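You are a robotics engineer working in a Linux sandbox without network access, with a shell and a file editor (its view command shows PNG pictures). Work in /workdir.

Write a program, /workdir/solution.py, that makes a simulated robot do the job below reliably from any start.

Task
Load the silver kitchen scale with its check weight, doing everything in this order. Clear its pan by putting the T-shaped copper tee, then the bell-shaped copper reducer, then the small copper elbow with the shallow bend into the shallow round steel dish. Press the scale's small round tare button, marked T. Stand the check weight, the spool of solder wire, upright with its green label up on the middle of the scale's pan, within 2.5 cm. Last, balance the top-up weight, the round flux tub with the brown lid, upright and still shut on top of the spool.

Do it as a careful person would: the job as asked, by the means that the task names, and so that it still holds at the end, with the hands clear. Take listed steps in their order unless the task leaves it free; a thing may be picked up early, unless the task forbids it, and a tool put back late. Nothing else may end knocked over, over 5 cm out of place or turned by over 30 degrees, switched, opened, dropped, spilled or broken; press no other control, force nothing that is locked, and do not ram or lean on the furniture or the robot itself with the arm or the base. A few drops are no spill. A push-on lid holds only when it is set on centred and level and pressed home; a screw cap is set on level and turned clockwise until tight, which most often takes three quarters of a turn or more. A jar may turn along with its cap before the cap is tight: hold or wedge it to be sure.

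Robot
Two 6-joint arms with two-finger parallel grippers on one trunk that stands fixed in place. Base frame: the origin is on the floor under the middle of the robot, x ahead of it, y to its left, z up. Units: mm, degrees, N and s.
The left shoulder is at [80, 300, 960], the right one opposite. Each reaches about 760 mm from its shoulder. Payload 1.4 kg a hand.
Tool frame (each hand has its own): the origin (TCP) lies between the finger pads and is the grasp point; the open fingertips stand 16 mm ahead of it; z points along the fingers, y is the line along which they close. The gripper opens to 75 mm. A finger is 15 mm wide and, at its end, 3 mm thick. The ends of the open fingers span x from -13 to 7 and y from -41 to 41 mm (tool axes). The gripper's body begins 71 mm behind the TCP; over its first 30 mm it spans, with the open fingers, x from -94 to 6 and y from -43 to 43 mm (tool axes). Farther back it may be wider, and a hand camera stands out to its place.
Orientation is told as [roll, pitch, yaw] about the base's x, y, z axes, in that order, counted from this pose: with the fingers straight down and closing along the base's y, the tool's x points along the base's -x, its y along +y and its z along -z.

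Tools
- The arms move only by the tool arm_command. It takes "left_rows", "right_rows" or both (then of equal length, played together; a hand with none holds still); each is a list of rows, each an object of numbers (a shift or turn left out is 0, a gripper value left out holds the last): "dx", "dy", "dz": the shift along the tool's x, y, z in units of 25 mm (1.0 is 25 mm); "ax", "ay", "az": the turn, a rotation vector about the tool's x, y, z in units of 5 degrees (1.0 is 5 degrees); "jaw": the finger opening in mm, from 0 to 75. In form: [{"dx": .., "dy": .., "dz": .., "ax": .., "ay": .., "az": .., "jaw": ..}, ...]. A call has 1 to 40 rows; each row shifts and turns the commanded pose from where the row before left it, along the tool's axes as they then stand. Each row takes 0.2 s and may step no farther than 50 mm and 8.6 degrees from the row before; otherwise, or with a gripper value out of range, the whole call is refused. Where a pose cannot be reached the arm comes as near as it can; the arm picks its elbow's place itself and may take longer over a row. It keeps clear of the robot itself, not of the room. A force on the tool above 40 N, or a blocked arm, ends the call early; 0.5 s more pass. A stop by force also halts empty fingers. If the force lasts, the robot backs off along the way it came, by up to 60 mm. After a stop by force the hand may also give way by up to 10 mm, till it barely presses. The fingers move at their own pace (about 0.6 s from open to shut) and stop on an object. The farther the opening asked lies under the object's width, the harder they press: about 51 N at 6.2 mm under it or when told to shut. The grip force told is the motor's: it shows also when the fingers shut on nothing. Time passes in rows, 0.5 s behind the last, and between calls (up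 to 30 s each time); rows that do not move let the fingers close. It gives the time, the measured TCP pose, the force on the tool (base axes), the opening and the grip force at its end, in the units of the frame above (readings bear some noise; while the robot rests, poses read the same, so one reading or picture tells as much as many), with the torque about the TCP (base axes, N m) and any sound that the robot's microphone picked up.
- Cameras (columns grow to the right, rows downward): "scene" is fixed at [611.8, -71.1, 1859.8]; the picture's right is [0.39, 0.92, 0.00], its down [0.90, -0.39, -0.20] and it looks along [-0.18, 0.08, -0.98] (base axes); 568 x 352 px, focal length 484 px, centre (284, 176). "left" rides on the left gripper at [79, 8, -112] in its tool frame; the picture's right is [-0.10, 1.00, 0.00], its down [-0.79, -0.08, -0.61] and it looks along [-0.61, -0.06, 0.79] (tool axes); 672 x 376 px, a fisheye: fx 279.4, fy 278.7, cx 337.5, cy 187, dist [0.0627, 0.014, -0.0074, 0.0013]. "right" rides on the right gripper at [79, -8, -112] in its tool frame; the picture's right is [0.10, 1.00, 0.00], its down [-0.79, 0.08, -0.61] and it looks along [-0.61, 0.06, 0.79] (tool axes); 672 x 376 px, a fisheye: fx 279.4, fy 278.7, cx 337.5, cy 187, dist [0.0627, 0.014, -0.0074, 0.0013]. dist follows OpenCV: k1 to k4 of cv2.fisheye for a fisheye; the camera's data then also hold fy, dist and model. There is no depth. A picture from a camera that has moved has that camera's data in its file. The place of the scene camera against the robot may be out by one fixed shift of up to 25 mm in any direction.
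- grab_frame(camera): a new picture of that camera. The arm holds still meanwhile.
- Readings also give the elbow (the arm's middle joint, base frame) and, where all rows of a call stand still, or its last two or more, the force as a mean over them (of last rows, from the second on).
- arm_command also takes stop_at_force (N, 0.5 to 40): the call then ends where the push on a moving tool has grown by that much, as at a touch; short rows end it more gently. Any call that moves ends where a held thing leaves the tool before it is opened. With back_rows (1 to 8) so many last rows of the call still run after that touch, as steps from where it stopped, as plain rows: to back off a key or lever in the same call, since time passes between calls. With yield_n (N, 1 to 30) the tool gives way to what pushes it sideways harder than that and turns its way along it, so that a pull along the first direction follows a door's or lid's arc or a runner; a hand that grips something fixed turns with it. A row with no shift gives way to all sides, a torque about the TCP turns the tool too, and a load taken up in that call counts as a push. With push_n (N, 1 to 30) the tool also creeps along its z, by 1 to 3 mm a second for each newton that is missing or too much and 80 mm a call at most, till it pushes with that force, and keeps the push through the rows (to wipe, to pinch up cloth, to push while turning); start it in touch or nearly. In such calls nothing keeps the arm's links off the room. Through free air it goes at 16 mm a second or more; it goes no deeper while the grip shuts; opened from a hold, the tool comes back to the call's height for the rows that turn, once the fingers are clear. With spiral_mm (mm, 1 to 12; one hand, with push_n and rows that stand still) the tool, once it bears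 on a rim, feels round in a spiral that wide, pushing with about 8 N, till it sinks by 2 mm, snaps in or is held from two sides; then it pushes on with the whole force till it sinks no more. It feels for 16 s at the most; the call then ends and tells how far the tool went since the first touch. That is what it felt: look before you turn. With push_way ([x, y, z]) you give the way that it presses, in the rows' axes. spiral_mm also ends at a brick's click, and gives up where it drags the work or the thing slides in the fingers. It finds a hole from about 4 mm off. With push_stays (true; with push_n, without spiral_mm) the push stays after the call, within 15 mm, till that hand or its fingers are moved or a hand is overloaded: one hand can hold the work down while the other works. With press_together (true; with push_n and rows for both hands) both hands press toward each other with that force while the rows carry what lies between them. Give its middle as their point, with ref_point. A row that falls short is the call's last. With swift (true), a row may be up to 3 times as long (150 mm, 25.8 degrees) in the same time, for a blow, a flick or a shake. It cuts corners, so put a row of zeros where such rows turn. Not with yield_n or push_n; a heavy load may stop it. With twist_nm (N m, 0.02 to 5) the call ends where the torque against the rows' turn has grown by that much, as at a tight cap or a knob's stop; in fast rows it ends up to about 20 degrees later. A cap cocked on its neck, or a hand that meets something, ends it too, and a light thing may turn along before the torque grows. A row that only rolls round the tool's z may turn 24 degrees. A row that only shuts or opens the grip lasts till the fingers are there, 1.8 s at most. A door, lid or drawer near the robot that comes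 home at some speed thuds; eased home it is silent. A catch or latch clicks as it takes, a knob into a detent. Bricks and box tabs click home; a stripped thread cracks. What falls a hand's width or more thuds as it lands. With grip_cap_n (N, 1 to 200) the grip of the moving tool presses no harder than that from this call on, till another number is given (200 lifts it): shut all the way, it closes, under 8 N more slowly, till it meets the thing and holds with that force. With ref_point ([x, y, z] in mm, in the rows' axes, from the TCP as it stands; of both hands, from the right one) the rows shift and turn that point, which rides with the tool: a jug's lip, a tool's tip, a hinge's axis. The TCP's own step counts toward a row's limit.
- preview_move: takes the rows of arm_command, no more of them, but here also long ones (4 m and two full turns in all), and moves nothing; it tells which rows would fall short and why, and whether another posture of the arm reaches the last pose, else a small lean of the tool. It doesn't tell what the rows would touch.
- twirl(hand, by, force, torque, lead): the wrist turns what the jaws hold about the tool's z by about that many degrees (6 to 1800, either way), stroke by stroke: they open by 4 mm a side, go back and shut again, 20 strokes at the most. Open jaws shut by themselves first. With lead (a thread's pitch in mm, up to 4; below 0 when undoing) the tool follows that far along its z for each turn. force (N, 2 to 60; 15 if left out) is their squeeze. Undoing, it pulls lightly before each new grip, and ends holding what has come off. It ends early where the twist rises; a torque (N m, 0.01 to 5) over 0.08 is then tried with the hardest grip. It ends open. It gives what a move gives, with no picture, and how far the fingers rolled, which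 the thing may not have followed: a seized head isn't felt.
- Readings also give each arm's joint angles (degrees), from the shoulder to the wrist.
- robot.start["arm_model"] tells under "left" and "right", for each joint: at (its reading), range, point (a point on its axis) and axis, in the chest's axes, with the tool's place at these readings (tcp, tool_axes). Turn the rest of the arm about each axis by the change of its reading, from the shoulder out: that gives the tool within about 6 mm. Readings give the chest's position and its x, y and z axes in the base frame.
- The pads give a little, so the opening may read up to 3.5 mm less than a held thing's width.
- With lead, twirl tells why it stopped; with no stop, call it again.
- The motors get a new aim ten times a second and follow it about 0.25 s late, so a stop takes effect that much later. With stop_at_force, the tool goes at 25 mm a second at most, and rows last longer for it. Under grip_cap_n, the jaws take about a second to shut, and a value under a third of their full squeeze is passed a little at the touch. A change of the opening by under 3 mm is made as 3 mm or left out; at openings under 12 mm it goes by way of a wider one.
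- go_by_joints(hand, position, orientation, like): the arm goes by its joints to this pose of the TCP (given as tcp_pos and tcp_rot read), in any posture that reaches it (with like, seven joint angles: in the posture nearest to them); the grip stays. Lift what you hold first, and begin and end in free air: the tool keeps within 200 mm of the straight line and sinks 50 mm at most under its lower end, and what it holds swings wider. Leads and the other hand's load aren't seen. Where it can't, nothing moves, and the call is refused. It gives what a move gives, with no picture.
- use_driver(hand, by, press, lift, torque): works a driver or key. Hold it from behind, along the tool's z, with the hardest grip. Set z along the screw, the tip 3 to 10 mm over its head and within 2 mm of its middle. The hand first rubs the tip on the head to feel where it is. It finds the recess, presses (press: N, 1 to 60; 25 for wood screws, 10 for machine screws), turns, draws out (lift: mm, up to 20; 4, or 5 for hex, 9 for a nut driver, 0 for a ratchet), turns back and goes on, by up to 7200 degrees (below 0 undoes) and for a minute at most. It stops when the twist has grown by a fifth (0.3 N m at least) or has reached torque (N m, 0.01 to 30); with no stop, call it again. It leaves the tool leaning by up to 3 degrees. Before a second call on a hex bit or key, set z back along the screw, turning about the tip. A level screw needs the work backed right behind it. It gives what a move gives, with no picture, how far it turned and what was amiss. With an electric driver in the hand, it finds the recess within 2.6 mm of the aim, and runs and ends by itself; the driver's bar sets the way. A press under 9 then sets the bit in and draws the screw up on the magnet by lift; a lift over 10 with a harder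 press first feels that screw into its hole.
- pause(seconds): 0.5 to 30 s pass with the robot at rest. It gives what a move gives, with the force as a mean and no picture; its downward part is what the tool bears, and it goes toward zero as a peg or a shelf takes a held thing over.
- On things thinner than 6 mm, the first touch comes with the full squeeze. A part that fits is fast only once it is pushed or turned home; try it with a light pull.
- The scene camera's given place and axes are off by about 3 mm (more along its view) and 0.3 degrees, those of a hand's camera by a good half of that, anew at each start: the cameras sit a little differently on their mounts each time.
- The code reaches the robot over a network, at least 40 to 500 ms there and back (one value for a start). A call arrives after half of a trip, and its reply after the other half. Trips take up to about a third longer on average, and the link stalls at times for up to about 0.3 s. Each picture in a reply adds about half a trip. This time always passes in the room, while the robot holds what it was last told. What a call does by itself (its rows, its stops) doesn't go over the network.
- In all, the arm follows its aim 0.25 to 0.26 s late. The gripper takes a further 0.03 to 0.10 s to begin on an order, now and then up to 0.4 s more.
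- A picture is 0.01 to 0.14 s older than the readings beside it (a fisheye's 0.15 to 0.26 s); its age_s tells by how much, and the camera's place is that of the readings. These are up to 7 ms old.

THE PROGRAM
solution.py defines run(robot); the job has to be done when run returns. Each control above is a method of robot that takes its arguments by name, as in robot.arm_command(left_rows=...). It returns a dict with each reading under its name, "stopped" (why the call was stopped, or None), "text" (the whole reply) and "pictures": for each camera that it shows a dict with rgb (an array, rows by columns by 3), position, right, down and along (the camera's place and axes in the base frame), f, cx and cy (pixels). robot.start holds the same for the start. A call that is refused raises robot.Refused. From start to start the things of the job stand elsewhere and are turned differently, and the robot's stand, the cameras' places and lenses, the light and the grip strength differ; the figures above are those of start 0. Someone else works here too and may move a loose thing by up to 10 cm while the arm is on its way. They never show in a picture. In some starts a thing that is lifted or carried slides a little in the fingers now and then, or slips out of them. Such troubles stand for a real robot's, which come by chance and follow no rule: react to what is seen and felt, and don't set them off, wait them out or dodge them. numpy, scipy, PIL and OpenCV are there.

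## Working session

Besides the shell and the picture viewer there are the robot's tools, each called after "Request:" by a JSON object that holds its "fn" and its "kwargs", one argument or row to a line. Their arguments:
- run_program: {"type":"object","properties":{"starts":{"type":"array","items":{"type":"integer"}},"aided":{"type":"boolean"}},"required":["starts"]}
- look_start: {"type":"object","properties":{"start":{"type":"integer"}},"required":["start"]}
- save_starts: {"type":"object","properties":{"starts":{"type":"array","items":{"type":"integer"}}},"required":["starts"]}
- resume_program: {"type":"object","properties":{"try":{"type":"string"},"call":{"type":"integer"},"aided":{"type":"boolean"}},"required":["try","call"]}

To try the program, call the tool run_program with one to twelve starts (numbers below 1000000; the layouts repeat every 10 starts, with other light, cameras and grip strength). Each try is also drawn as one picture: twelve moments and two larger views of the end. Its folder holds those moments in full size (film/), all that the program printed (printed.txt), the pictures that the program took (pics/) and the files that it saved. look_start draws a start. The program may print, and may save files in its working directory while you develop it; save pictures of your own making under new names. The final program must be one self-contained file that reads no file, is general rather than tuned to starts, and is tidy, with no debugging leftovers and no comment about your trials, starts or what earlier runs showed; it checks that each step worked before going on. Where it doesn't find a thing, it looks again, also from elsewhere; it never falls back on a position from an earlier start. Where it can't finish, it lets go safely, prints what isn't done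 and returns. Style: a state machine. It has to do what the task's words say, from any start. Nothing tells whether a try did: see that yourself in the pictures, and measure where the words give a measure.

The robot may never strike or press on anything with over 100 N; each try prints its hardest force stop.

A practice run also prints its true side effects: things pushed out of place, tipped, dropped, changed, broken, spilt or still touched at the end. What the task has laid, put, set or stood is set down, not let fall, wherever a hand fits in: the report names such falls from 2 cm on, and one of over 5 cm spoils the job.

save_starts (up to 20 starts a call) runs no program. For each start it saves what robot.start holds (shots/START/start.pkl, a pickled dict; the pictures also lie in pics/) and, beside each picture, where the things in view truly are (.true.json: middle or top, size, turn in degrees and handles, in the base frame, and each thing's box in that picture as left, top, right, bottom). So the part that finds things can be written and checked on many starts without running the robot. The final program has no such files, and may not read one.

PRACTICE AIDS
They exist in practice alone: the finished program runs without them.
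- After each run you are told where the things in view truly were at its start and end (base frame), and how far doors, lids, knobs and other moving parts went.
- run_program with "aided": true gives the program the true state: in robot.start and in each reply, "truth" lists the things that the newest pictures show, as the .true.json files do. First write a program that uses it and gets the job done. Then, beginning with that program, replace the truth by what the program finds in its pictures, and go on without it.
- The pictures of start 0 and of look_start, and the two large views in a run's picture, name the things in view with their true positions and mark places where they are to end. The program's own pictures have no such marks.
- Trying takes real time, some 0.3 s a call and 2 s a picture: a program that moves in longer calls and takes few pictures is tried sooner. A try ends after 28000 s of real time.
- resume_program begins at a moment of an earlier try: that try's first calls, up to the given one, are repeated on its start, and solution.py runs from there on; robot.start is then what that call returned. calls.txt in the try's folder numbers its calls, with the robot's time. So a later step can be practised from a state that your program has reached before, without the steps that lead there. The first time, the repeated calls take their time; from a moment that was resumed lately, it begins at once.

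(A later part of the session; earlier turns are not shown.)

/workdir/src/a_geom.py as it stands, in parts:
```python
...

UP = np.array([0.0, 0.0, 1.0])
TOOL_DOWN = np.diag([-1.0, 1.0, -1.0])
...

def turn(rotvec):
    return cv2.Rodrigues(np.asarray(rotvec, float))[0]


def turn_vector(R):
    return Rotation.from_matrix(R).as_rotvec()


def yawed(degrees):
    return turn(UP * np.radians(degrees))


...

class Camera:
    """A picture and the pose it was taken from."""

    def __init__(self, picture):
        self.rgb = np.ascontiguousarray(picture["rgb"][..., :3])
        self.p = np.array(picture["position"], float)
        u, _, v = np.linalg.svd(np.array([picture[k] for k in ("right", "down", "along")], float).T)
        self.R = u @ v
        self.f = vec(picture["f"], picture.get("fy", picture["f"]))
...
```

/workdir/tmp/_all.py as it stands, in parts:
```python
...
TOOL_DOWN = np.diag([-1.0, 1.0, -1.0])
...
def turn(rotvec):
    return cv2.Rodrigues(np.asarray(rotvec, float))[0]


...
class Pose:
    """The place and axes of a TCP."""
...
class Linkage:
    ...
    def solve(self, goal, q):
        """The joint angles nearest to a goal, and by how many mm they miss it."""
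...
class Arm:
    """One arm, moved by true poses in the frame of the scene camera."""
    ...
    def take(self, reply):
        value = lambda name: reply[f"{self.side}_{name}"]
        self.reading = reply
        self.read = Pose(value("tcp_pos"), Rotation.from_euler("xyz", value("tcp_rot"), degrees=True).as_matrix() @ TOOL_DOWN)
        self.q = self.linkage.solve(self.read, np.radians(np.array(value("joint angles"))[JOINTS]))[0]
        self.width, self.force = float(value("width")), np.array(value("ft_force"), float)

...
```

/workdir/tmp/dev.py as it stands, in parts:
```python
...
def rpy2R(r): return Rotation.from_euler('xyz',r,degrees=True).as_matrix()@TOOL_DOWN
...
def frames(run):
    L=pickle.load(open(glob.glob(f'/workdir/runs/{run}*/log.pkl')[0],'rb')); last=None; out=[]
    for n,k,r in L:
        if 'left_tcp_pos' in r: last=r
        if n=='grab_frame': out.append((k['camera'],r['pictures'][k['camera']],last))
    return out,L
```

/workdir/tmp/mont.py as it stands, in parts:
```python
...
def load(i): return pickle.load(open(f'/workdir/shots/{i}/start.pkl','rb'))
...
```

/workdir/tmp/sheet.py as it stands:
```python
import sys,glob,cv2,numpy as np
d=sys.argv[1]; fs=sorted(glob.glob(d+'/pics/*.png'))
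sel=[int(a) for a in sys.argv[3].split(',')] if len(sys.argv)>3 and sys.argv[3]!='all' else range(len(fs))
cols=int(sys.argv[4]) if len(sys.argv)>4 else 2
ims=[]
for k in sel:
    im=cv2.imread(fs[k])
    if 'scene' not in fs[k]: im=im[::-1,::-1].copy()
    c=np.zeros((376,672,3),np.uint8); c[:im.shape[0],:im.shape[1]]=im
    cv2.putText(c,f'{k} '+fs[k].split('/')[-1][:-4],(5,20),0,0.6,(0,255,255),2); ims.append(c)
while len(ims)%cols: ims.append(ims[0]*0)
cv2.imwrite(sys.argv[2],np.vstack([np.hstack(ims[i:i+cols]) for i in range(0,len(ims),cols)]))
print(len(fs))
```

View /workdir/tmp/z.png

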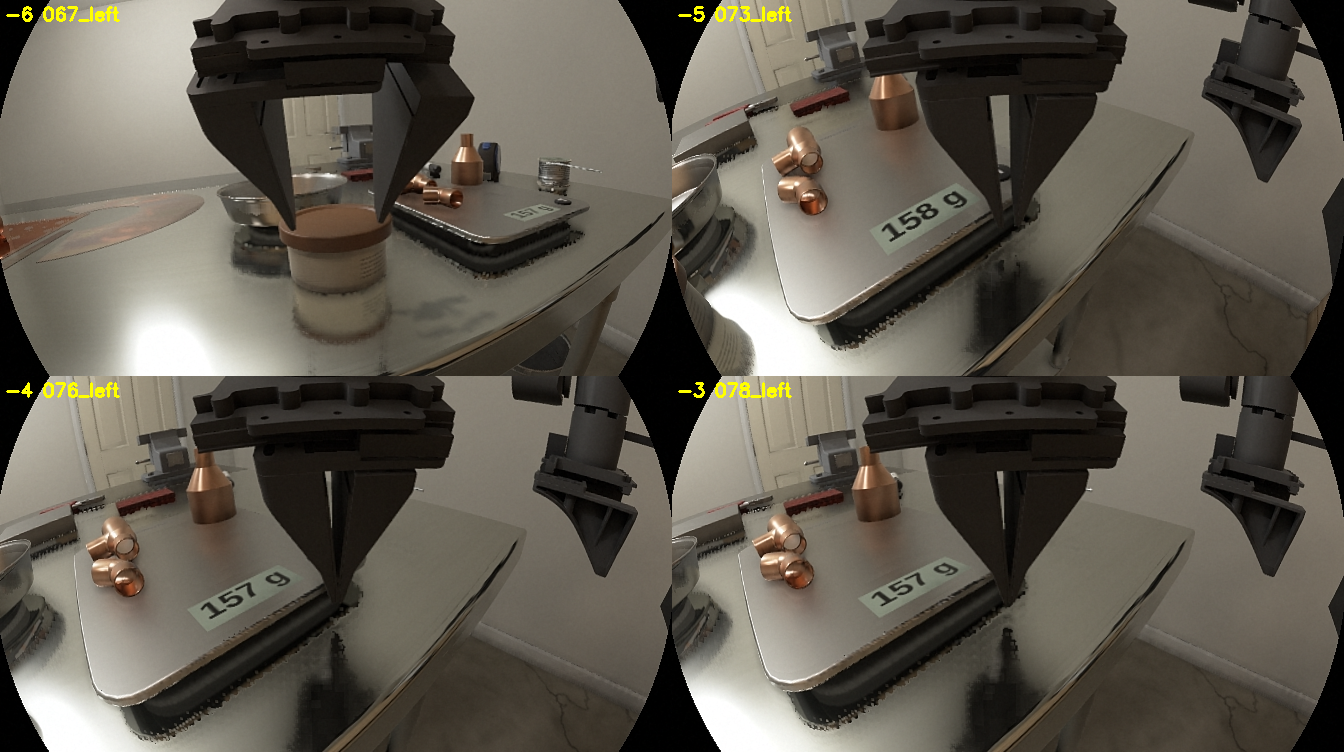

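```bash
cd /workdir/tmp; cat > t8.py <<'E'
from dev import *
F,L=frames('006')
class R: start=L[0][2]
A=Arm(R,'left'); cmd=A.read
print(np.degrees(A.linkage.limits)); print(A.linkage.points, A.linkage.axes, A.linkage.tool.p)
for i,(n,k,r) in enumerate(L):
    if n=='arm_command':
        for j,row in enumerate(k['left_rows']):
            g=lambda *a:np.array([row.get(x,0) for x in a])
            cmd=Pose(cmd.p+cmd.R@g('dx','dy','dz')*25,cmd.R@turn(np.radians(g('ax','ay','az')*5)))
            if i in (59,61):
                q,m=A.linkage.solve(cmd,A.q); print(i,j+1,cmd.p,Rotation.from_matrix(cmd.R@TOOL_DOWN).as_euler('xyz',degrees=True),np.degrees(q),round(m,1))
        A.take(r)
        if r['stopped']: cmd=A.read
print(L[59][2]['text'])
E
python3 t8.py
```

```text
[[-148.  173.]
 [ -88.  118.]
 [   2.  175.]
 [ -88.   88.]
 [   2.  178.]
 [-118.  118.]]
[[  59.9  300.   919.3]
 [  79.9  299.9  960.2]
 [ 116.1  299.7 1221.7]
 [ 349.4  298.7 1125.9]
 [ 389.2  298.6 1052. ]
 [ 349.8  298.5 1016.6]] [[ 0.  0. -1.]
 [ 0.  1.  0.]
 [ 0.  1.  0.]
 [ 0.  1.  0.]
 [ 1. -0.  0.]
 [-0.  0.  1.]] [306.3 298.1 885.4]
59 1 [ 424.3  197.9 1041. ] [ -1.6 -39.8 -12.8] [15.4 -2.6 99.5 43.3 90.1  2. ] 0.0
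59 2 [ 427.8  179.3 1040.4] [ -1.4 -39.  -14.9] [18.1 -0.1 96.8 44.2 90.6  2.5] 0.0
59 3 [ 432.   156.5 1039.7] [ -1.3 -38.1 -17.4] [21.2  3.3 93.1 45.5 91.1  3. ] 0.0
59 4 [ 436.8  130.5 1038.9] [ -1.2 -37.  -20.2] [24.4  7.4 88.3 47.3 91.4  3.4] 0.0
59 5 [ 442.   102.5 1038. ] [ -1.1 -35.8 -23.2] [27.5 12.3 82.2 49.7 91.5  3.5] 0.0
59 6 [ 446.6   72.6 1037.1] [ -1.5 -34.6 -26.6] [30.4 17.8 74.9 52.7 90.7  3.1] 0.0
59 7 [ 451.8   44.9 1036.3] [ -1.4 -33.4 -29.8] [32.9 23.8 66.3 56.4 90.3  2.6] 0.0
59 8 [ 456.5   19.1 1035.6] [ -1.5 -32.4 -32.5] [35.1 30.3 56.4 60.9 89.9  2.2] 0.0
59 9 [ 460.5   -3.4 1035.1] [ -1.7 -31.4 -34.8] [36.8 37.4 44.8 66.4 89.4  1.7] 0.0
59 10 [ 463.7  -21.6 1034.6] [ -1.8 -30.7 -36.6] [38.1 45.9 29.6 73.9 88.9  1.3] 0.0
59 11 [ 462.8  -32.4 1031.1] [ -2.  -30.3 -38. ] [39.  52.3 18.  79.4 88.6  0.9] 0.0
59 12 [ 465.5  -33.3 1014.9] [ -1.6 -29.2 -37.7] [39.  50.1 26.2 74.5 89.   1.1] 0.0
59 13 [452.4 -22.6 974.7] [ -1.3 -23.9 -37.8] [39.1 45.2 43.3 67.5 89.2  1.2] 0.0
59 14 [439.3 -11.8 934.5] [ -1.  -18.6 -37.8] [39.1 44.6 52.8 64.  89.4  1.2] 0.0
59 15 [426.2  -1.  894.4] [ -0.8 -13.3 -37.8] [39.1 45.8 59.3 61.6 89.6  1.3] 0.0
59 16 [413.1   9.8 854.2] [ -0.5  -8.  -37.8] [39.2 48.5 63.7 59.8 89.7  1.4] 0.0
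59 17 [400.   20.5 814.1] [ -0.2  -2.8 -37.7] [39.2 52.3 66.5 58.5 89.9  1.5] 0.0
59 18 [386.9  31.3 773.9] [  0.1   2.5 -37.6] [39.2 57.4 67.4 57.7 90.   1.6] 0.0
59 19 [373.8  42.1 733.7] [  0.3   7.8 -37.5] [39.3 63.6 66.5 57.7 90.1  1.7] 0.0
59 20 [360.7  52.9 693.6] [  0.6  13.1 -37.4] [39.3 71.  63.4 58.7 90.2  1.8] 0.0
59 21 [347.6  63.6 653.4] [  1.   18.4 -37.2] [39.3 79.8 57.6 61.1 90.3  2. ] 0.0
59 22 [334.5  74.4 613.2] [  1.3  23.7 -37. ] [39.3 90.5 47.6 65.6 90.4  2.1] 0.0
59 23 [321.4  85.2 573.1] [  1.7  28.9 -36.8] [ 39.3 106.7  26.2  76.1  90.5   2.2] 0.0
59 24 [322.1  86.  573.1] [  2.1  28.9 -37.3] [ 39.5 106.7  26.2  76.1  91.1   1.9] 0.0
59 25 [322.1  86.1 573.1] [  2.1  28.9 -37.3] [ 39.5 106.7  26.2  76.1  91.1   1.9] 0.0
59 26 [322.1  86.1 573.1] [  2.1  28.9 -37.3] [ 39.5 106.7  26.2  76.1  91.1   1.9] 0.0
59 27 [322.1  86.1 573.1] [  2.1  28.9 -37.3] [ 39.5 106.7  26.2  76.1  91.1   1.9] 0.0
61 1 [438.2 -12.3 928.7] [ -1.6 -18.4 -37.7] [39.  44.6 54.1 62.9 88.9  1.3] 0.0
61 2 [441.  -14.2 930. ] [ -1.7 -19.6 -37.5] [39.  44.  55.  61.4 88.9  1.4] 0.0
61 3 [444.4 -16.5 931.7] [ -1.8 -21.1 -37.3] [38.9 43.3 56.  59.5 88.8  1.6] 0.0
61 4 [448.2 -19.2 933.6] [ -1.8 -22.8 -37.1] [38.9 42.6 57.3 57.4 88.8  1.6] 0.0
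61 5 [452.2 -22.1 935.6] [ -1.9 -24.6 -37.1] [38.9 41.8 58.5 55.1 88.8  1.6] 0.0
61 6 [456.2 -25.1 937.6] [ -2.  -26.4 -37. ] [38.8 41.  59.8 52.8 88.8  1.7] 0.0
61 7 [459.9 -27.9 939.4] [ -2.1 -28.  -36.9] [38.8 40.4 61.  50.6 88.8  1.7] 0.0
61 8 [463.2 -30.3 941.1] [ -2.1 -29.5 -36.8] [38.8 39.8 62.  48.6 88.8  1.7] 0.0
61 9 [465.9 -32.3 942.4] [ -2.2 -30.7 -36.8] [38.8 39.3 62.8 47.  88.8  1.7] 0.0
61 10 [467.8 -33.8 943.4] [ -2.2 -31.6 -36.7] [38.8 39.  63.4 45.9 88.9  1.7] 0.0
61 11 [467.8 -33.8 943.4] [ -2.2 -31.6 -36.7] [38.8 39.  63.4 45.9 88.9  1.7] 0.0
61 12 [467.8 -33.8 943.4] [ -2.2 -31.6 -36.7] [38.8 39.  63.4 45.9 88.9  1.7] 0.0
clock: 85.8
left_tcp_pos: [436.0, -10.8, 925.2]
left_tcp_rot: [-1.5, -17.0, -37.8]
left_ft_force: [1.8, -2.3, 1.8]
left_moment: [-0.06, 0.06, -0.01]
left_width: 0.0
left_grip_force: 0.1
left_joint angles: [39.1, 45.5, 0.0, 53.1, 64.4, 88.9, 1.3]
left_elbow: [222.0, 169.0, 1145.0]
right_tcp_pos: [306.4, -300.0, 884.4]
right_tcp_rot: [0.4, -0.2, -0.1]
right_ft_force: [0.1, 0.3, 0.1]
right_moment: [0.01, 0.0, -0.02]
right_width: 75.0
right_grip_force: 0.0
right_joint angles: [-0.2, 7.9, 0.0, 118.3, 53.6, 89.6, -0.2]
right_elbow: [116.0, -300.0, 1221.1]
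left joints allow a turn about the tool's z of: [120.0, -120.0]
chest position: [-0.1, 0.0, 960.2]
chest axes: [[1.0, 0.0, 0.0], [0.0, 1.0, 0.0], [0.0, 0.0, 1.0]]
stops so far: 1, the hardest at 40 N
stopped in row 16 (left hand): the force on the tool passed its limit at 40 N (the readings are from after the stop); the commanded pose is now the measured one
```

```bash
cd /workdir
cd tmp; cat > t8.py <<'E'
from dev import *
for run in ('004_start5','004_start6'):
    F,L=frames(run); last=None
    for i,(n,k,r) in enumerate(L):
        if 'left_tcp_pos' in r: rd=r
        for t in r.get('truth',[]):
            if t['name']=='steel parts dish' and n!='arm_command':
                print(run,i,n,k.get('camera'),rd['clock'],rd['left_tcp_pos'],rd['right_tcp_pos'],t['centre'],t['yaw']) if (last is None or i<14) else None; last=t['centre']
for i in range(10):
    T={t['name']:t for t in json.load(open(f'/workdir/shots/{i}/pics/000_scene.true.json'))['things']}
    s=np.array(T['kitchen scale']['centre'][:2]); 
    print(i,s,*[(n[:8],list(map(int,np.array(T[n]['centre'][:2])-s)),T[n]['yaw']) for n in ('steel parts dish','solder wire spool','flux tub','copper tee','shallow copper elbow','copper reducer coupling')])
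print(T['copper tee'],T['solder wire spool'],T['kitchen scale tare button'])
S=pickle.load(open('/workdir/shots/7/start.pkl','rb'))
for side in ('left','right'): print(side,S['arm_model'][side], S[side+'_tcp_pos'],S[side+'_tcp_rot'])
E
python3 t8.py; ls ../runs/003_start0/pics/*.png | wc -l; cat ../ex1.py | head -40
```

```text
004_start5 0 start None 0.0 [308.8, 300.5, 885.7] [305.8, -302.3, 884.5] [634.0, 220.0, 911.0] -103.0
004_start5 1 grab_frame scene 0.0 [308.8, 300.5, 885.7] [305.8, -302.3, 884.5] [634.0, 220.0, 911.0] -103.0
004_start5 4 grab_frame left 4.8 [357.8, 211.4, 1021.1] [305.8, -302.4, 884.5] [634.0, 220.0, 911.0] -103.0
004_start5 6 grab_frame left 7.7 [400.9, 210.4, 987.4] [305.8, -302.4, 884.5] [634.0, 220.0, 911.0] -103.0
004_start5 8 grab_frame left 10.1 [390.3, 210.9, 958.5] [305.8, -302.4, 884.5] [634.0, 220.0, 911.0] -103.0
004_start5 10 grab_frame left 13.2 [408.8, 122.8, 1033.0] [305.8, -302.4, 884.5] [634.0, 220.0, 911.0] -103.0
004_start5 12 grab_frame left 15.9 [496.8, 81.2, 1013.7] [305.8, -302.4, 884.5] [634.0, 220.0, 911.0] -103.0
004_start6 0 start None 0.0 [306.9, 299.1, 885.7] [306.8, -300.2, 884.7] [664.0, 170.0, 911.0] -123.0
004_start6 1 grab_frame scene 0.0 [306.9, 299.1, 885.7] [306.8, -300.2, 884.7] [664.0, 170.0, 911.0] -123.0
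004_start6 4 grab_frame left 4.9 [410.9, 160.6, 1020.6] [306.8, -300.4, 884.7] [664.0, 170.0, 911.0] -123.0
004_start6 6 grab_frame left 7.6 [449.6, 158.7, 987.3] [306.8, -300.3, 884.7] [664.0, 170.0, 911.0] -123.0
004_start6 8 grab_frame left 9.7 [440.9, 160.2, 957.8] [306.8, -300.3, 884.7] [664.0, 170.0, 911.0] -123.0
004_start6 10 grab_frame left 12.5 [458.6, 70.8, 1033.1] [306.8, -300.3, 884.7] [664.0, 170.0, 911.0] -123.0
004_start6 12 grab_frame left 15.0 [547.1, 28.6, 1014.5] [306.8, -300.3, 884.7] [664.0, 170.0, 911.0] -123.0
0 [560.  20.] ('steel pa', [86, 194], 170.0) ('solder w', [-4, -234], 90.0) ('flux tub', [-100, 190], 90.0) ('copper t', [48, 47], 90.0) ('shallow ', [-15, 55], 90.0) ('copper r', [59, -53], -18.0)
1 [510.  70.] ('steel pa', [79, 188], 81.0) ('solder w', [-20, -212], 90.0) ('flux tub', [-100, 190], 90.0) ('copper t', [48, 47], 90.0) ('shallow ', [-15, 55], 90.0) ('copper r', [-38, -31], 70.0)
2 [510.  20.] ('steel pa', [34, 186], 174.0) ('solder w', [10, -227], 90.0) ('flux tub', [-100, 190], 90.0) ('copper t', [48, 47], 90.0) ('shallow ', [-15, 55], 90.0) ('copper r', [-43, -22], 96.0)
3 [510.  70.] ('steel pa', [144, 191], -108.0) ('solder w', [-63, -203], 90.0) ('flux tub', [-100, 190], 90.0) ('copper t', [48, 47], 90.0) ('shallow ', [-15, 55], 90.0) ('copper r', [-17, -21], 173.0)
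4 [510.  20.] ('steel pa', [52, 197], -113.0) ('solder w', [-43, -181], 90.0) ('flux tub', [-100, 190], 90.0) ('copper t', [48, 47], 90.0) ('shallow ', [-15, 55], 90.0) ('copper r', [-10, -24], 32.0)
5 [510.  20.] ('steel pa', [124, 200], -103.0) ('solder w', [-65, -221], 90.0) ('flux tub', [-100, 190], 90.0) ('copper t', [48, 47], 90.0) ('shallow ', [-15, 55], 90.0) ('copper r', [35, -24], -142.0)
6 [560. -30.] ('steel pa', [104, 200], -123.0) ('solder w', [-99, -237], 90.0) ('flux tub', [-100, 190], 90.0) ('copper t', [48, 47], 90.0) ('shallow ', [-15, 55], 90.0) ('copper r', [-51, -25], 103.0)
23

def run(robot):
    b=Bot(robot)
    g=lambda c:b.call('grab_frame',camera=c)
    T={t['name']:np.array(t.get('centre',t.get('top'))) for t in robot.start['truth']}
    pan=T['kitchen scale pan']
    def go(h,p,t,roll=0,daz=0,jaw=None,z=None):
        p=np.array(p,float); 
        if z: p[2]=z
        az=np.degrees(np.arctan2(p[1]-(300 if h=='left' else -300),p[0]-60))+daz
        while b.kin[h].ik(p,aim(az,t,roll))[1]>0.5 and t<60: t+=3
        b.move(h,p,aim(az,t,roll),jaw=jaw,hold=3); g(h)
    import builtins
    try:
        g('scene')
        p,R=b.cmd['left']
        b.move('left',[p[0],p[1],max(p[2],1010)],R)
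        tub=T['flux tub']; dish=T['steel parts dish']
        go('left',tub+[-50,0,0],10,z=1020); go('left',tub+[-10,0,0],35,z=990); go('left',tub+[-20,0,0],45,z=960)
        go('left',pan+[-120,100,0],15,z=1030); go('left',pan+[-30,60,0],30,z=1010,jaw=40); go('left',pan+[10,60,0],35,z=1000,jaw=0)
        go('left',pan+[-100,-50,0],35,z=1005,jaw=0); go('left',pan+[0,0,0],40,z=1020,jaw=75)
        go('left',pan+[-30,60,0],30,z=1020,roll=25,daz=0);go('left',pan+[-30,60,0],30,z=1020,roll=0,daz=25)
        go('left',dish+[-60,0,0],30,z=1000); go('left',dish+[0,0,0],35,z=980)
        go('left',[300,350,1050],20); 
        p,R=b.cmd['right']
        b.move('right',[p[0],p[1],1010],R)
        sp=T['solder wire spool']+[33,0,0]
        go('right',sp+[-80,0,0],10,z=1020); go('right',sp+[-20,0,0],25,z=985); go('right',sp+[-10,0,0],40,z=965)
        go('right',pan+[-140,-100,0],15,z=1030); go('right',pan+[-100,-55,0],30,z=1010,jaw=0); go('right',pan+[0,0,0],40,z=1020,jaw=75)
        go('right',[300,-350,1050],20); g('scene')
    finally:
        b.save()Traceback (most recent call last):
  File "/workdir/tmp/t8.py", line 11, in <module>
    s=np.array(T['kitchen scale']['centre'][:2]);
               ~^^^^^^^^^^^^^^^^^
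KeyError: 'kitchen scale'
```

```bash
cd /workdir/tmp; cat > t8.py <<'E'
from dev import *
for run in ('004_start5','004_start6'):
    F,L=frames(run); last=None; prev=None
    for i,(n,k,r) in enumerate(L):
        if 'left_tcp_pos' in r: rd=r
        for t in r.get('truth',[]):
            if t['name']=='steel parts dish' and n!='arm_command':
                cur=(i,n,k.get('camera'),rd['clock'],rd['left_tcp_pos'],t['centre'],t['yaw'])
                if last is not None and last!=t['centre']: print(run,prev,'\n  ->',cur)
                last=t['centre']; prev=cur
for i in range(7,10):
    T={t['name']:t for t in json.load(open(f'/workdir/shots/{i}/pics/000_scene.true.json'))['things']}
    c=lambda n:np.array(T[n].get('centre',T[n].get('top'))[:2])
    s=c('kitchen scale pan')-[18,0]
    print(i,s,*[(n[:8],list(map(int,c(n)-s)),T[n]['yaw']) for n in ('steel parts dish','solder wire spool','flux tub','copper tee','shallow copper elbow','copper reducer coupling') if n in T])
print(T['copper tee'],T['solder wire spool'],T['kitchen scale tare button'])
S=pickle.load(open('/workdir/shots/7/start.pkl','rb'))
for side in ('left','right'): print(side,S['arm_model'][side], S[side+'_tcp_pos'],S[side+'_tcp_rot'])
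E
python3 t8.py; cd ..; python3 tmp/sheet.py runs/003_start0 tmp/z.png 3,9,16,18,19,20
```

```text
004_start5 (24, 'grab_frame', 'left', 34.2, [575.1, 219.8, 1004.0], [634.0, 220.0, 911.0], -103.0) 
  -> (26, 'grab_frame', 'left', 36.6, [633.7, 218.3, 981.0], [711.0, 205.0, 911.0], -104.0)
004_start6 (22, 'grab_frame', 'left', 28.6, [548.5, 30.4, 1026.1], [664.0, 170.0, 911.0], -123.0) 
  -> (24, 'grab_frame', 'left', 31.5, [605.9, 170.1, 1004.7], [600.0, 183.0, 911.0], -122.0)
7 [460. -30.] ('steel pa', [128, 199], -18.0) ('solder w', [1, -229], 90.0) ('flux tub', [-100, 190], 90.0) ('copper t', [48, 47], 90.0) ('shallow ', [-15, 55], 90.0) ('copper r', [-19, -29], 24.0)
8 [510. -30.] ('steel pa', [145, 211], 10.0) ('solder w', [-4, -198], 90.0) ('flux tub', [-100, 190], 90.0) ('copper t', [48, 47], 90.0) ('shallow ', [-15, 55], 90.0) ('copper r', [-33, -30], 177.0)
9 [510.  20.] ('steel pa', [53, 215], 67.0) ('solder w', [-76, -267], 90.0) ('flux tub', [-100, 190], 90.0) ('copper t', [48, 47], 90.0) ('shallow ', [-15, 55], 90.0) ('copper r', [-50, -54], 44.0)
{'name': 'copper tee', 'centre': [558.0, 67.0, 919.0], 'size': [39.0, 25.0, 58.0], 'yaw': 90.0, 'tilt': 93, 'foot_top_z': [903.0, 935.0], 'box': [209, 193, 233, 210]} {'name': 'solder wire spool', 'centre': [434.0, -247.0, 911.0], 'size': [58.0, 124.0, 42.0], 'yaw': 90.0, 'tilt': 0, 'foot_top_z': [890.0, 932.0], 'box': [261, 90, 304, 116]} {'name': 'kitchen scale tare button', 'centre': [424.0, -35.0, 909.0], 'handles': [[424.0, -35.0, 911.0]], 'moves': 'slides', 'axis': [0.0, 0.0, -1.0], 'now': -0.0, 'shut_open': [0.0, 2.0], 'box': [274, 169, 281, 175]}
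left {'at': [-36.22, 1.34, 0.0, 90.77, 87.55, 90.5, -35.84], 'range': [[-148.0, 173.0], [-88.0, 118.0], [0.0, 0.0], [2.0, 175.0], [-88.0, 88.0], [2.0, 178.0], [-118.0, 118.0]], 'point': [[60.0, 300.0, -40.9], [76.1, 311.8, 0.0], [76.1, 311.8, 0.0], [81.1, 315.5, 263.9], [280.4, 461.4, 314.9], [312.6, 485.1, 241.1], [280.8, 462.1, 205.6]], 'axis': [[0.0, 0.0, -1.0], [-0.5909, 0.8067, 0.0], [0.0, 0.0, 0.0], [-0.5909, 0.8067, 0.0], [-0.5909, 0.8067, 0.0], [0.8067, 0.5909, 0.0059], [0.0004, -0.0105, 0.9999]], 'slides': [False, False, False, False, False, False, False], 'tcp': [236.7, 463.2, 74.6], 'tool_axes': [[-1.0, -0.0066, 0.0003], [-0.0066, 0.9999, 0.0105], [-0.0004, 0.0105, -0.9999]]} [236.6, 463.0, 1034.5] [0.6, 0.0, 0.4]
right {'at': [-16.65, 26.04, 0.0, 94.32, 59.5, 90.33, -16.59], 'range': [[-148.0, 173.0], [-88.0, 118.0], [0.0, 0.0], [2.0, 175.0], [-88.0, 88.0], [2.0, 178.0], [-118.0, 118.0]], 'point': [[60.0, -300.0, -40.9], [79.2, -305.7, 0.0], [79.2, -305.7, 0.0], [190.2, -338.9, 237.2], [421.8, -408.2, 165.1], [459.8, -419.5, 91.2], [422.0, -408.5, 55.8]], 'axis': [[0.0, 0.0, 1.0], [0.2865, 0.9581, 0.0], [0.0, 0.0, 0.0], [0.2865, 0.9581, 0.0], [0.2865, 0.9581, 0.0], [-0.9581, 0.2865, -0.0023], [0.0006, -0.0062, -1.0]], 'slides': [False, False, False, False, False, False, False], 'tcp': [378.1, -409.2, -75.2], 'tool_axes': [[-1.0, 0.0011, -0.0006], [0.0011, 1.0, -0.0062], [0.0006, -0.0062, -1.0]]} [378.1, -409.2, 884.8] [-0.4, 0.0, -0.1]
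23
```

View /workdir/tmp/z.png

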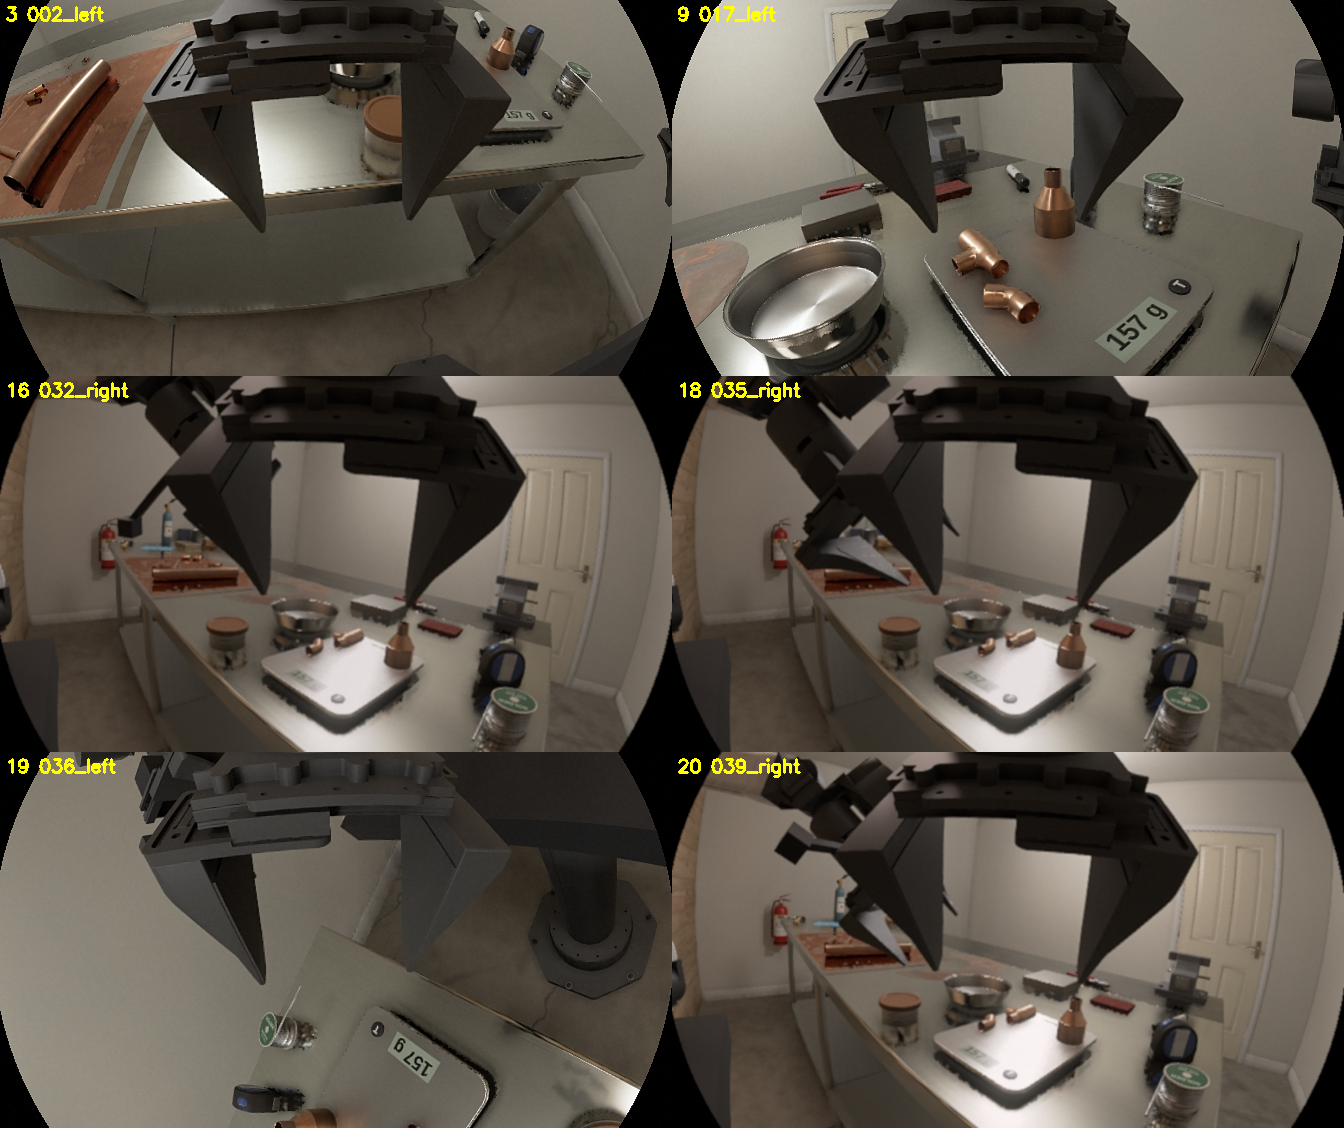

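```bash
cd /workdir; cp -r src src_old; python3 - <<'E'
import re
s=open('src/a_geom.py').read()
s=s.replace('''def turn(rotvec):
    return cv2.Rodrigues(np.asarray(rotvec, float))[0]
''','''def turn(rotvec):
    """Rotation matrices for one or many rotation vectors."""
    rotvec = np.asarray(rotvec, float)
    angle = np.linalg.norm(rotvec, axis=-1)[..., None, None] / np.pi
    cross = np.cross(np.eye(3), rotvec[..., None, :])
    return np.eye(3) + np.sinc(angle) * cross + 0.5 * np.sinc(angle / 2) ** 2 * cross @ cross


def about(axis, radians):
    return turn(np.multiply.outer(radians, axis))
''')
s=s.replace('''    return turn(UP * np.radians(degrees))''','''    return about(UP, np.radians(degrees))''')
s=s.replace('''UP = np.array([0.0, 0.0, 1.0])''','''AHEAD, LEFT, UP = np.eye(3)''')
s=s.replace('''class Camera:''','''def rotate(R, v):
    return np.einsum("...ij,...j->...i", R, v)


def grid(*choices):
    """Every combination of the choices, as one flat array for each."""
    return [values.ravel() for values in np.meshgrid(*choices, indexing="ij")]


class Pose:
    """A place and axes, or an array of them."""

    def __init__(self, p, R=np.eye(3)):
        self.p, self.R = np.array(p, float), np.array(R, float)

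    def __getitem__(self, index):
        return Pose(self.p[index], self.R[index])

    def __matmul__(self, inner):
        return Pose(self.p + rotate(self.R, inner.p), self.R @ inner.R)

    def inverse(self):
        back = np.swapaxes(self.R, -1, -2)
        return Pose(-rotate(back, self.p), back)

    def world(self, points):
        return np.asarray(points, float) @ np.swapaxes(self.R, -1, -2) + self.p[..., None, :]

    def shifted(self, offset):
        return self.moved(np.concatenate([offset, np.zeros_like(offset)], -1))

    def moved(self, twist):
        return Pose(self.p + twist[..., :3], turn(twist[..., 3:]) @ self.R)

    def twist_to(self, other):
        return np.concatenate([other.p - self.p, turn_vector(other.R @ np.swapaxes(self.R, -1, -2))], -1)


class Camera:''')
open('src/a_geom.py','w').write(s)
E
cat > src/f_arm.py <<'E'


class Linkage:
    """The kinematics of an arm; its joints are swing, shoulder, elbow, wrist pitch, wrist bend and roll."""

    AXES = [UP, LEFT, LEFT, LEFT, AHEAD, UP]

    def __init__(self, model, chest):
        at, ranges, points, axes = (np.delete(np.array(model[key]), 2, 0) for key in ("at", "range", "point", "axis"))
        points = points + chest
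        tool = Pose(model["tcp"] + chest, Rotation.from_matrix(np.transpose(model["tool_axes"])).as_matrix())
        wrist = points[4] + axes[4] * ((points[5] - points[4]) @ axes[4])
        self.base = np.r_[points[0, :2], points[1, 2]]
        self.links = np.linalg.norm(np.diff([self.base, *points[1:4], wrist], axis=0), axis=1)
        self.wrist = (wrist - tool.p) @ tool.R
        q = self.joints(tool)
        sense = np.sign(np.sum(axes * self.jacobian(q)[3:].T, axis=1))
        self.limits = np.sort(q[:, None] + sense[:, None] * np.radians(ranges - at[:, None]))
        self.limits[2, 0] = np.radians(10)

    def pose(self, q):
        p, R = self.base, np.eye(3)
        for k, (axis, link) in enumerate(zip(self.AXES, [AHEAD, UP, UP, UP, None, None])):
            R = R @ about(axis, q[..., k])
            if link is not None:
                p = p + R @ link * self.links[k]
        return Pose(p - R @ self.wrist, R)

    def joints(self, pose):
        """Joint angles for poses; for one that is too far away the elbow comes out straight."""
        offset, upper, fore, hand = self.links
        x, y, z = np.moveaxis(pose.p + pose.R @ self.wrist - self.base, -1, 0)
        swing = np.arctan2(y, x)
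        R = about(UP, -swing) @ pose.R
        pitch = np.arctan2(R[..., 0, 2], R[..., 2, 2]) % (2 * np.pi)
        out, rise = np.hypot(x, y) - offset - hand * np.sin(pitch), z - hand * np.cos(pitch)
        elbow = np.arccos(np.clip((out ** 2 + rise ** 2 - upper ** 2 - fore ** 2) / (2 * upper * fore), -1, 1))
        shoulder = np.arctan2(out, rise) - np.arctan2(fore * np.sin(elbow), upper + fore * np.cos(elbow))
        return np.stack([swing, shoulder, elbow, pitch - shoulder - elbow, -np.arcsin(np.clip(R[..., 1, 2], -1, 1)),
                         np.arctan2(R[..., 1, 0], R[..., 1, 1])], -1)

    def spare(self, q):
        """The degrees that are left to the nearest limit of a joint."""
        return np.degrees(np.minimum(q - self.limits[:, 0], self.limits[:, 1] - q).min(axis=-1))

    def jacobian(self, q):
        return self.pose(q).twist_to(self.pose(q + 1e-5 * np.eye(6))).T / 1e-5
E
cd tmp; cat > t9.py <<'E'
from dev import *
np.set_printoptions(precision=2)
S=pickle.load(open('/workdir/shots/7/start.pkl','rb'))
for side in ('left','right'):
    K=Linkage(S['arm_model'][side],np.array(S['chest position'])); print(K.links,K.wrist,np.degrees(K.limits).T)
X=[];Y=[]
for run in ('005','006'):
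    F,L=frames(run); S=L[0][2]; K=Linkage(S['arm_model']['left'],np.array(S['chest position']))
    rd=lambda r:Pose(r['left_tcp_pos'],rpy2R(r['left_tcp_rot'])); cmd=rd(S)
    for i,(n,k,r) in enumerate(L):
        if n=='arm_command' and 'left_rows' in k:
            for row in k['left_rows']:
                g=lambda *a:np.array([row.get(x,0) for x in a])
                cmd=cmd@Pose(g('dx','dy','dz')*25,turn(np.radians(g('ax','ay','az')*5)))
            q=K.joints(rd(r)); assert np.linalg.norm(K.pose(q).p-rd(r).p)<1e-6
            if r['stopped']:
                cmd=rd(r)
                if 'line' in r['stopped']: break
                continue
            J=K.jacobian(q); tau=-(J[:3].T@r['left_ft_force']/1000+J[3:].T@r['left_moment'])
            X.append(K.joints(cmd)-q); Y.append(tau)
            if i==3: print(np.degrees(q),r['left_joint angles'])
X=np.array(X);Y=np.array(Y)
for j in range(6):
    a=np.polyfit(X[:,j],Y[:,j],1); print(j,'k',a,'res',np.std(Y[:,j]-np.polyval(a,X[:,j])),'sd',Y[:,j].std(),'range',np.degrees(X[:,j]).min(),np.degrees(X[:,j]).max())
E
python3 t9.py
```

```text
[ 19.96 263.97 252.21  74.03] [ -44.01    0.04 -166.29] [[-172.99  -87.97   10.    -74.22  -88.   -117.98]
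 [ 148.01  118.03  161.19  101.78   88.    118.02]]
[ 20.03 263.98 252.27  73.99] [ -44.      0.02 -166.29] [[-147.99  -88.     10.    -74.24  -88.   -117.99]
 [ 173.01  118.    161.25  101.76   88.    118.01]]
0 k [-1.6   0.01] res 0.19856448704927493 sd 0.19973519952561755 range -0.3901212362745965 2.629452936860532
1 k [-1.42 -0.18] res 0.5574403203748334 sd 0.5727275177166776 range -15.307646795591213 1.3021194565474066
2 k [19.78 -0.46] res 0.7942133114309576 sd 1.0757873101788946 range -1.2703306391860538 6.16257740820998
3 k [ 3.21 -0.21] res 0.519594714926149 sd 0.5767837012430567 range -5.0412752034279675 14.422124879331994
4 k [ 1.76 -0.01] res 0.1078660131046898 sd 0.11115302444357651 range -0.8158014144763979 2.6520581183726186
5 k [ 0.3 -0. ] res 0.04983269405387487 sd 0.04995462028724077 range -0.3840082139451659 2.1878817473211907
```

```bash
cd /workdir/tmp; cat >> t9.py <<'E'
ok=np.abs(np.degrees(X)).max(1)<2.5; print(ok.sum(),len(ok))
for j in range(6):
    a=np.polyfit(X[ok,j],Y[ok,j],1); print(j,'k',a,'res',np.std(Y[ok,j]-np.polyval(a,X[ok,j])),'sd',Y[ok,j].std())
print(np.c_[np.degrees(X),Y][~ok]); print(np.c_[np.degrees(X),Y][ok][::4])
E
python3 t9.py | tail -n +11
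```

```text
96 139
0 k [-1.01  0.01] res 0.1989651683016852 sd 0.19898185972058502
1 k [27.42 -0.22] res 0.48090887194569043 sd 0.536721744367689
2 k [89.81 -0.11] res 0.5011745815205485 sd 0.9210447318793201
3 k [-2.64 -0.28] res 0.5053962941510578 sd 0.5069247168759975
4 k [ 6.55 -0.  ] res 0.09882248571587102 sd 0.10191716288250646
5 k [2.77 0.  ] res 0.04220748456940524 sd 0.04338243738743117
[[ -0.2    0.64   0.54   2.61  -0.16   0.11  -0.03   0.43   0.82   0.4   -0.02   0.01]
 [ -0.2    0.64   0.54   2.61  -0.16   0.11   0.08   0.67   1.37   0.69  -0.09  -0.  ]
 [  1.14  -7.08  -0.08   5.25   0.85   0.48   0.25  -0.74  -1.4   -0.4   -0.2    0.11]
 [  2.17  -9.72  -1.27   8.66   2.02   1.58   0.46  -0.82  -1.44  -0.37  -0.34   0.13]
 [  2.62  -9.77  -0.85   8.18   2.38   1.77  -0.13  -0.51  -0.77  -0.16   0.08  -0.04]
 [  2.61  -9.45   0.16   8.16   2.57   1.91  -0.15   0.09   0.4    0.31   0.08  -0.05]
 [  2.63  -9.44   0.29   8.15   2.65   2.17  -0.07  -0.01   0.21   0.23   0.05   0.01]
 [  1.94  -9.85   0.31   7.32   2.01   1.15  -0.12  -0.52  -0.68  -0.21   0.12  -0.1 ]
 [  1.8   -9.79   0.37   7.26   1.86   1.27   0.04  -0.63  -1.16  -0.47  -0.02   0.01]
 [  1.88  -9.83   0.4    7.27   2.19   1.45  -0.17  -0.65  -1.29  -0.59   0.14  -0.08]
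 [  1.83  -9.88   0.47   7.25   1.95   1.68   0.44  -0.87  -1.56  -0.63  -0.29   0.09]
 [  1.95  -9.89   0.51   7.55   2.11   1.28  -0.09  -0.44  -1.16  -0.68   0.04  -0.07]
 [  1.8  -10.09   0.82   5.79   1.71   1.29  -0.17  -0.75  -1.37  -0.66   0.11  -0.05]
 [  1.68  -9.85   1.92   6.12   1.07   1.06  -0.07   0.43   0.68   0.15   0.06  -0.04]
 [  1.65  -9.78   1.55   6.42   1.04   1.2    0.01  -0.06  -0.63  -0.54  -0.02  -0.  ]
 [  1.52  -9.91   0.61   6.44   0.95   1.6    0.14  -0.71  -1.58  -0.8   -0.12   0.06]
 [  1.5   -9.88   0.55   6.51   0.87   1.02  -0.25  -0.62  -1.43  -0.74   0.19  -0.04]
 [  1.59  -9.89   0.64   6.42   1.03   1.08  -0.23   0.12  -0.12  -0.17   0.15  -0.05]
 [  1.5   -9.17   0.73   6.02   1.46   1.13   0.1   -0.72  -1.14  -0.44  -0.06  -0.01]
 [  1.4  -10.03   2.43   7.64   1.84   1.28  -0.02   0.31   0.8    0.35   0.04   0.05]
 [  1.4  -10.03   2.41   7.66   1.84   1.28   0.18   0.49   1.29   0.67  -0.1    0.05]
 [  2.26 -15.31   1.54  14.42   2.55   1.28  -0.18   0.24   0.54   0.32   0.16  -0.09]
 [  1.78 -12.43   5.77  11.82   1.27   1.6    0.13   1.19   1.43   0.5   -0.09   0.02]
 [  1.82 -12.76   5.62  12.73   0.98   2.19  -0.21   1.16   2.06   0.9    0.02   0.05]
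 [  1.65 -12.76   5.6   12.76   0.74   2.19  -0.17   0.91   1.86   0.9    0.02   0.04]
 [  1.74 -12.75   5.59  12.75   0.6    2.18  -0.21   1.25   2.49   1.17   0.     0.04]
 [  1.76 -12.77   5.6   12.76   0.32   2.09   0.08   1.33   2.57   1.21  -0.16   0.13]
 [  1.42 -12.79   5.94  11.61   1.15   1.32   0.26   0.87   2.01   1.14  -0.17   0.08]
 [  1.22 -12.69   5.89  11.35   2.     0.52   0.13   0.08   0.25   0.2    0.    -0.04]
 [  1.32 -12.71   5.86  11.21   2.5    0.72  -0.22   0.5    1.14   0.68   0.18  -0.1 ]
 [  1.38 -12.7    5.82  11.14   2.64   1.36   0.11   0.46   0.66   0.34  -0.01  -0.04]
 [  1.24 -12.55   5.65  11.14   2.37   1.03  -0.49   0.87   1.89   1.02   0.26  -0.04]
 [  1.   -12.93   5.67   8.     1.95   0.76  -0.14   0.12   0.5    0.39   0.07  -0.1 ]
 [  1.04 -12.93   5.73   7.85   1.76   1.16  -0.14   0.22   0.91   0.62   0.03  -0.02]
 [  1.09 -12.85   5.65   7.85   2.19   0.7   -0.27   0.19   1.02   0.65   0.19  -0.03]
 [  1.27 -12.85   5.65   7.85   2.24   0.74  -0.04  -0.04   0.66   0.5    0.08  -0.06]
 [  1.27 -12.85   5.65   7.85   2.24   0.74  -0.09  -0.04   0.77   0.6    0.06  -0.04]
 [  1.22 -12.81   5.6    7.86   2.18   0.77  -0.17   0.27   1.07   0.58   0.11  -0.01]
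 [  0.96 -12.7    5.19   6.45   1.71   0.71   0.05  -0.15   0.72   0.7    0.01  -0.08]
 [  0.88 -13.02   6.16   6.87   1.22   0.66   0.13   0.24   1.28   0.76  -0.03  -0.01]
 [  0.88 -13.     6.13   6.89   1.23   0.66  -0.26   0.08   0.99   0.62   0.13  -0.05]
 [  1.67 -14.62   4.37   9.18   2.16   1.44  -0.21  -0.07   0.61   0.6    0.16  -0.06]
 [  0.34  -1.64   0.    -5.04  -0.82   0.28   0.35  -0.13   0.27   0.29  -0.14   0.07]]
[[-0.09  0.62 -0.7   0.59  0.    0.01  0.16 -0.36 -1.26 -0.72 -0.08 -0.02]
 [ 0.15  0.58 -0.51  0.23  0.22  0.07 -0.19 -0.22 -0.74 -0.45  0.11 -0.  ]
 [-0.03 -0.23  0.31  0.07 -0.19 -0.3  -0.01  0.07  0.65  0.49 -0.01 -0.02]
 [ 0.05  0.71 -0.76 -0.24 -0.01 -0.34  0.07 -0.34 -1.45 -0.87 -0.01 -0.03]
 [ 0.17  0.09  0.46 -1.55  0.04  0.23 -0.14  0.67  0.89  0.32  0.03 -0.02]
 [ 0.12 -0.44 -0.02 -0.95  0.11  0.25  0.    0.05  0.54  0.41  0.01  0.03]
 [-0.04  0.1  -0.67 -1.66  0.1   0.21  0.09 -0.79 -1.83 -1.04 -0.02  0.02]
 [ 0.01  0.18  0.26 -2.08  0.16 -0.05 -0.43  0.03 -0.04 -0.1   0.24 -0.13]
 [ 0.01  0.12 -0.78 -1.61 -0.3   0.32  0.18 -0.71 -1.62 -0.87 -0.1   0.03]
 [-0.1  -0.78 -0.84 -0.79  0.04 -0.24 -0.02 -0.85 -1.   -0.25 -0.   -0.02]
 [ 0.07  0.06  0.21 -1.77  0.31  0.04  0.04  0.39  0.92  0.47 -0.   -0.06]
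 [ 0.12 -0.36 -0.02 -0.56  0.04 -0.11 -0.    0.19  0.66  0.47 -0.01  0.03]
 [-0.05 -0.23 -0.9  -1.43 -0.01  0.04  0.03 -0.6  -1.05 -0.38 -0.02  0.05]
 [-0.25  0.39 -0.29 -0.18 -0.28 -0.28 -0.01 -0.18 -0.93 -0.64  0.03 -0.01]
 [-0.26  0.35  0.26  1.53  0.15  0.12  0.    0.13  0.23  0.16 -0.    0.12]
 [-0.06  0.49  0.5  -0.6   0.   -0.36  0.09  0.62  1.35  0.58 -0.02  0.03]
 [-0.39  0.24 -0.16 -0.4  -0.4   0.05 -0.03 -0.37 -1.26 -1.02 -0.01  0.03]
 [-0.08  0.23 -0.12 -0.18 -0.15  0.05 -0.11 -0.26 -0.82 -0.5   0.07 -0.01]
 [ 0.12 -0.78 -1.17 -0.76  0.27 -0.27  0.26 -1.38 -1.42 -0.5  -0.05 -0.03]
 [-0.13  0.57 -0.76  0.14 -0.13 -0.02  0.12 -0.39 -1.26 -0.77 -0.06  0.01]
 [-0.32  0.47  0.1  -1.1  -0.5  -0.2  -0.1   0.39  0.14 -0.1   0.04 -0.04]
 [-0.06 -0.99 -0.85 -0.84 -0.49 -0.25  0.05 -1.92 -2.07 -0.76 -0.02 -0.06]
 [-0.06  0.68 -0.86 -0.   -0.19 -0.11  0.24  0.04 -0.31 -0.26 -0.11 -0.02]
 [-0.02  0.36 -0.28 -0.25 -0.27 -0.06 -0.   -0.29 -0.98 -0.59 -0.04  0.04]]
```

```bash
cd /workdir/tmp; cat > t8.py <<'E'
from dev import *
F,L=frames('005'); S=L[0][2]; K=Linkage(S['arm_model']['left'],np.array(S['chest position']))
rd=lambda r:Pose(r['left_tcp_pos'],rpy2R(r['left_tcp_rot'])); cmd=rd(S); c=0
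for i,(n,k,r) in enumerate(L):
    if n=='arm_command' and 'left_rows' in k:
        for row in k['left_rows']:
            g=lambda *a:np.array([row.get(x,0) for x in a])
            cmd=cmd@Pose(g('dx','dy','dz')*25,turn(np.radians(g('ax','ay','az')*5)))
        d=rd(r).twist_to(cmd)
        if r['stopped'] or (np.abs(d[:3]).max()>9 and c<6):
            c+=1
            print(i,len(k['left_rows']),{a:b for a,b in k.items() if 'rows' not in a},r['left_tcp_pos'],d[:3],np.degrees(d[3:]),r['left_width'],r['stopped'],[l for l in r['text'].split('\n') if not l.startswith(('left','right','chest','clock'))])
        if r['stopped']: cmd=rd(r)
E
python3 t8.py | cut -c1-420
```

```text
19 7 {} [386.9, 211.1, 942.0] [ 6.6 -1.2 11.2] [-0.4 -2.3 -0.2] 73.9 None []
26 3 {} [332.6, 226.5, 930.6] [ 8.8 -1.6 10.2] [-0.9 -2.5  0.3] 73.9 None []
29 3 {} [332.3, 225.8, 932.7] [ 6.2 -1.6 10.6] [-0.6 -2.3 -0.3] 73.9 None []
36 7 {} [361.6, 219.4, 948.1] [ 5.8 -1.8 11.7] [-0.6 -2.3  0.3] 73.9 None []
46 3 {} [326.9, 230.3, 929.2] [ 6.1 -1.2  9.9] [-0.4 -2.5  0.2] 73.9 None []
48 7 {} [343.2, 226.3, 928.0] [ 8.3 -3.6 10.2] [-0.6 -2.3 -0.1] 73.9 None []
```

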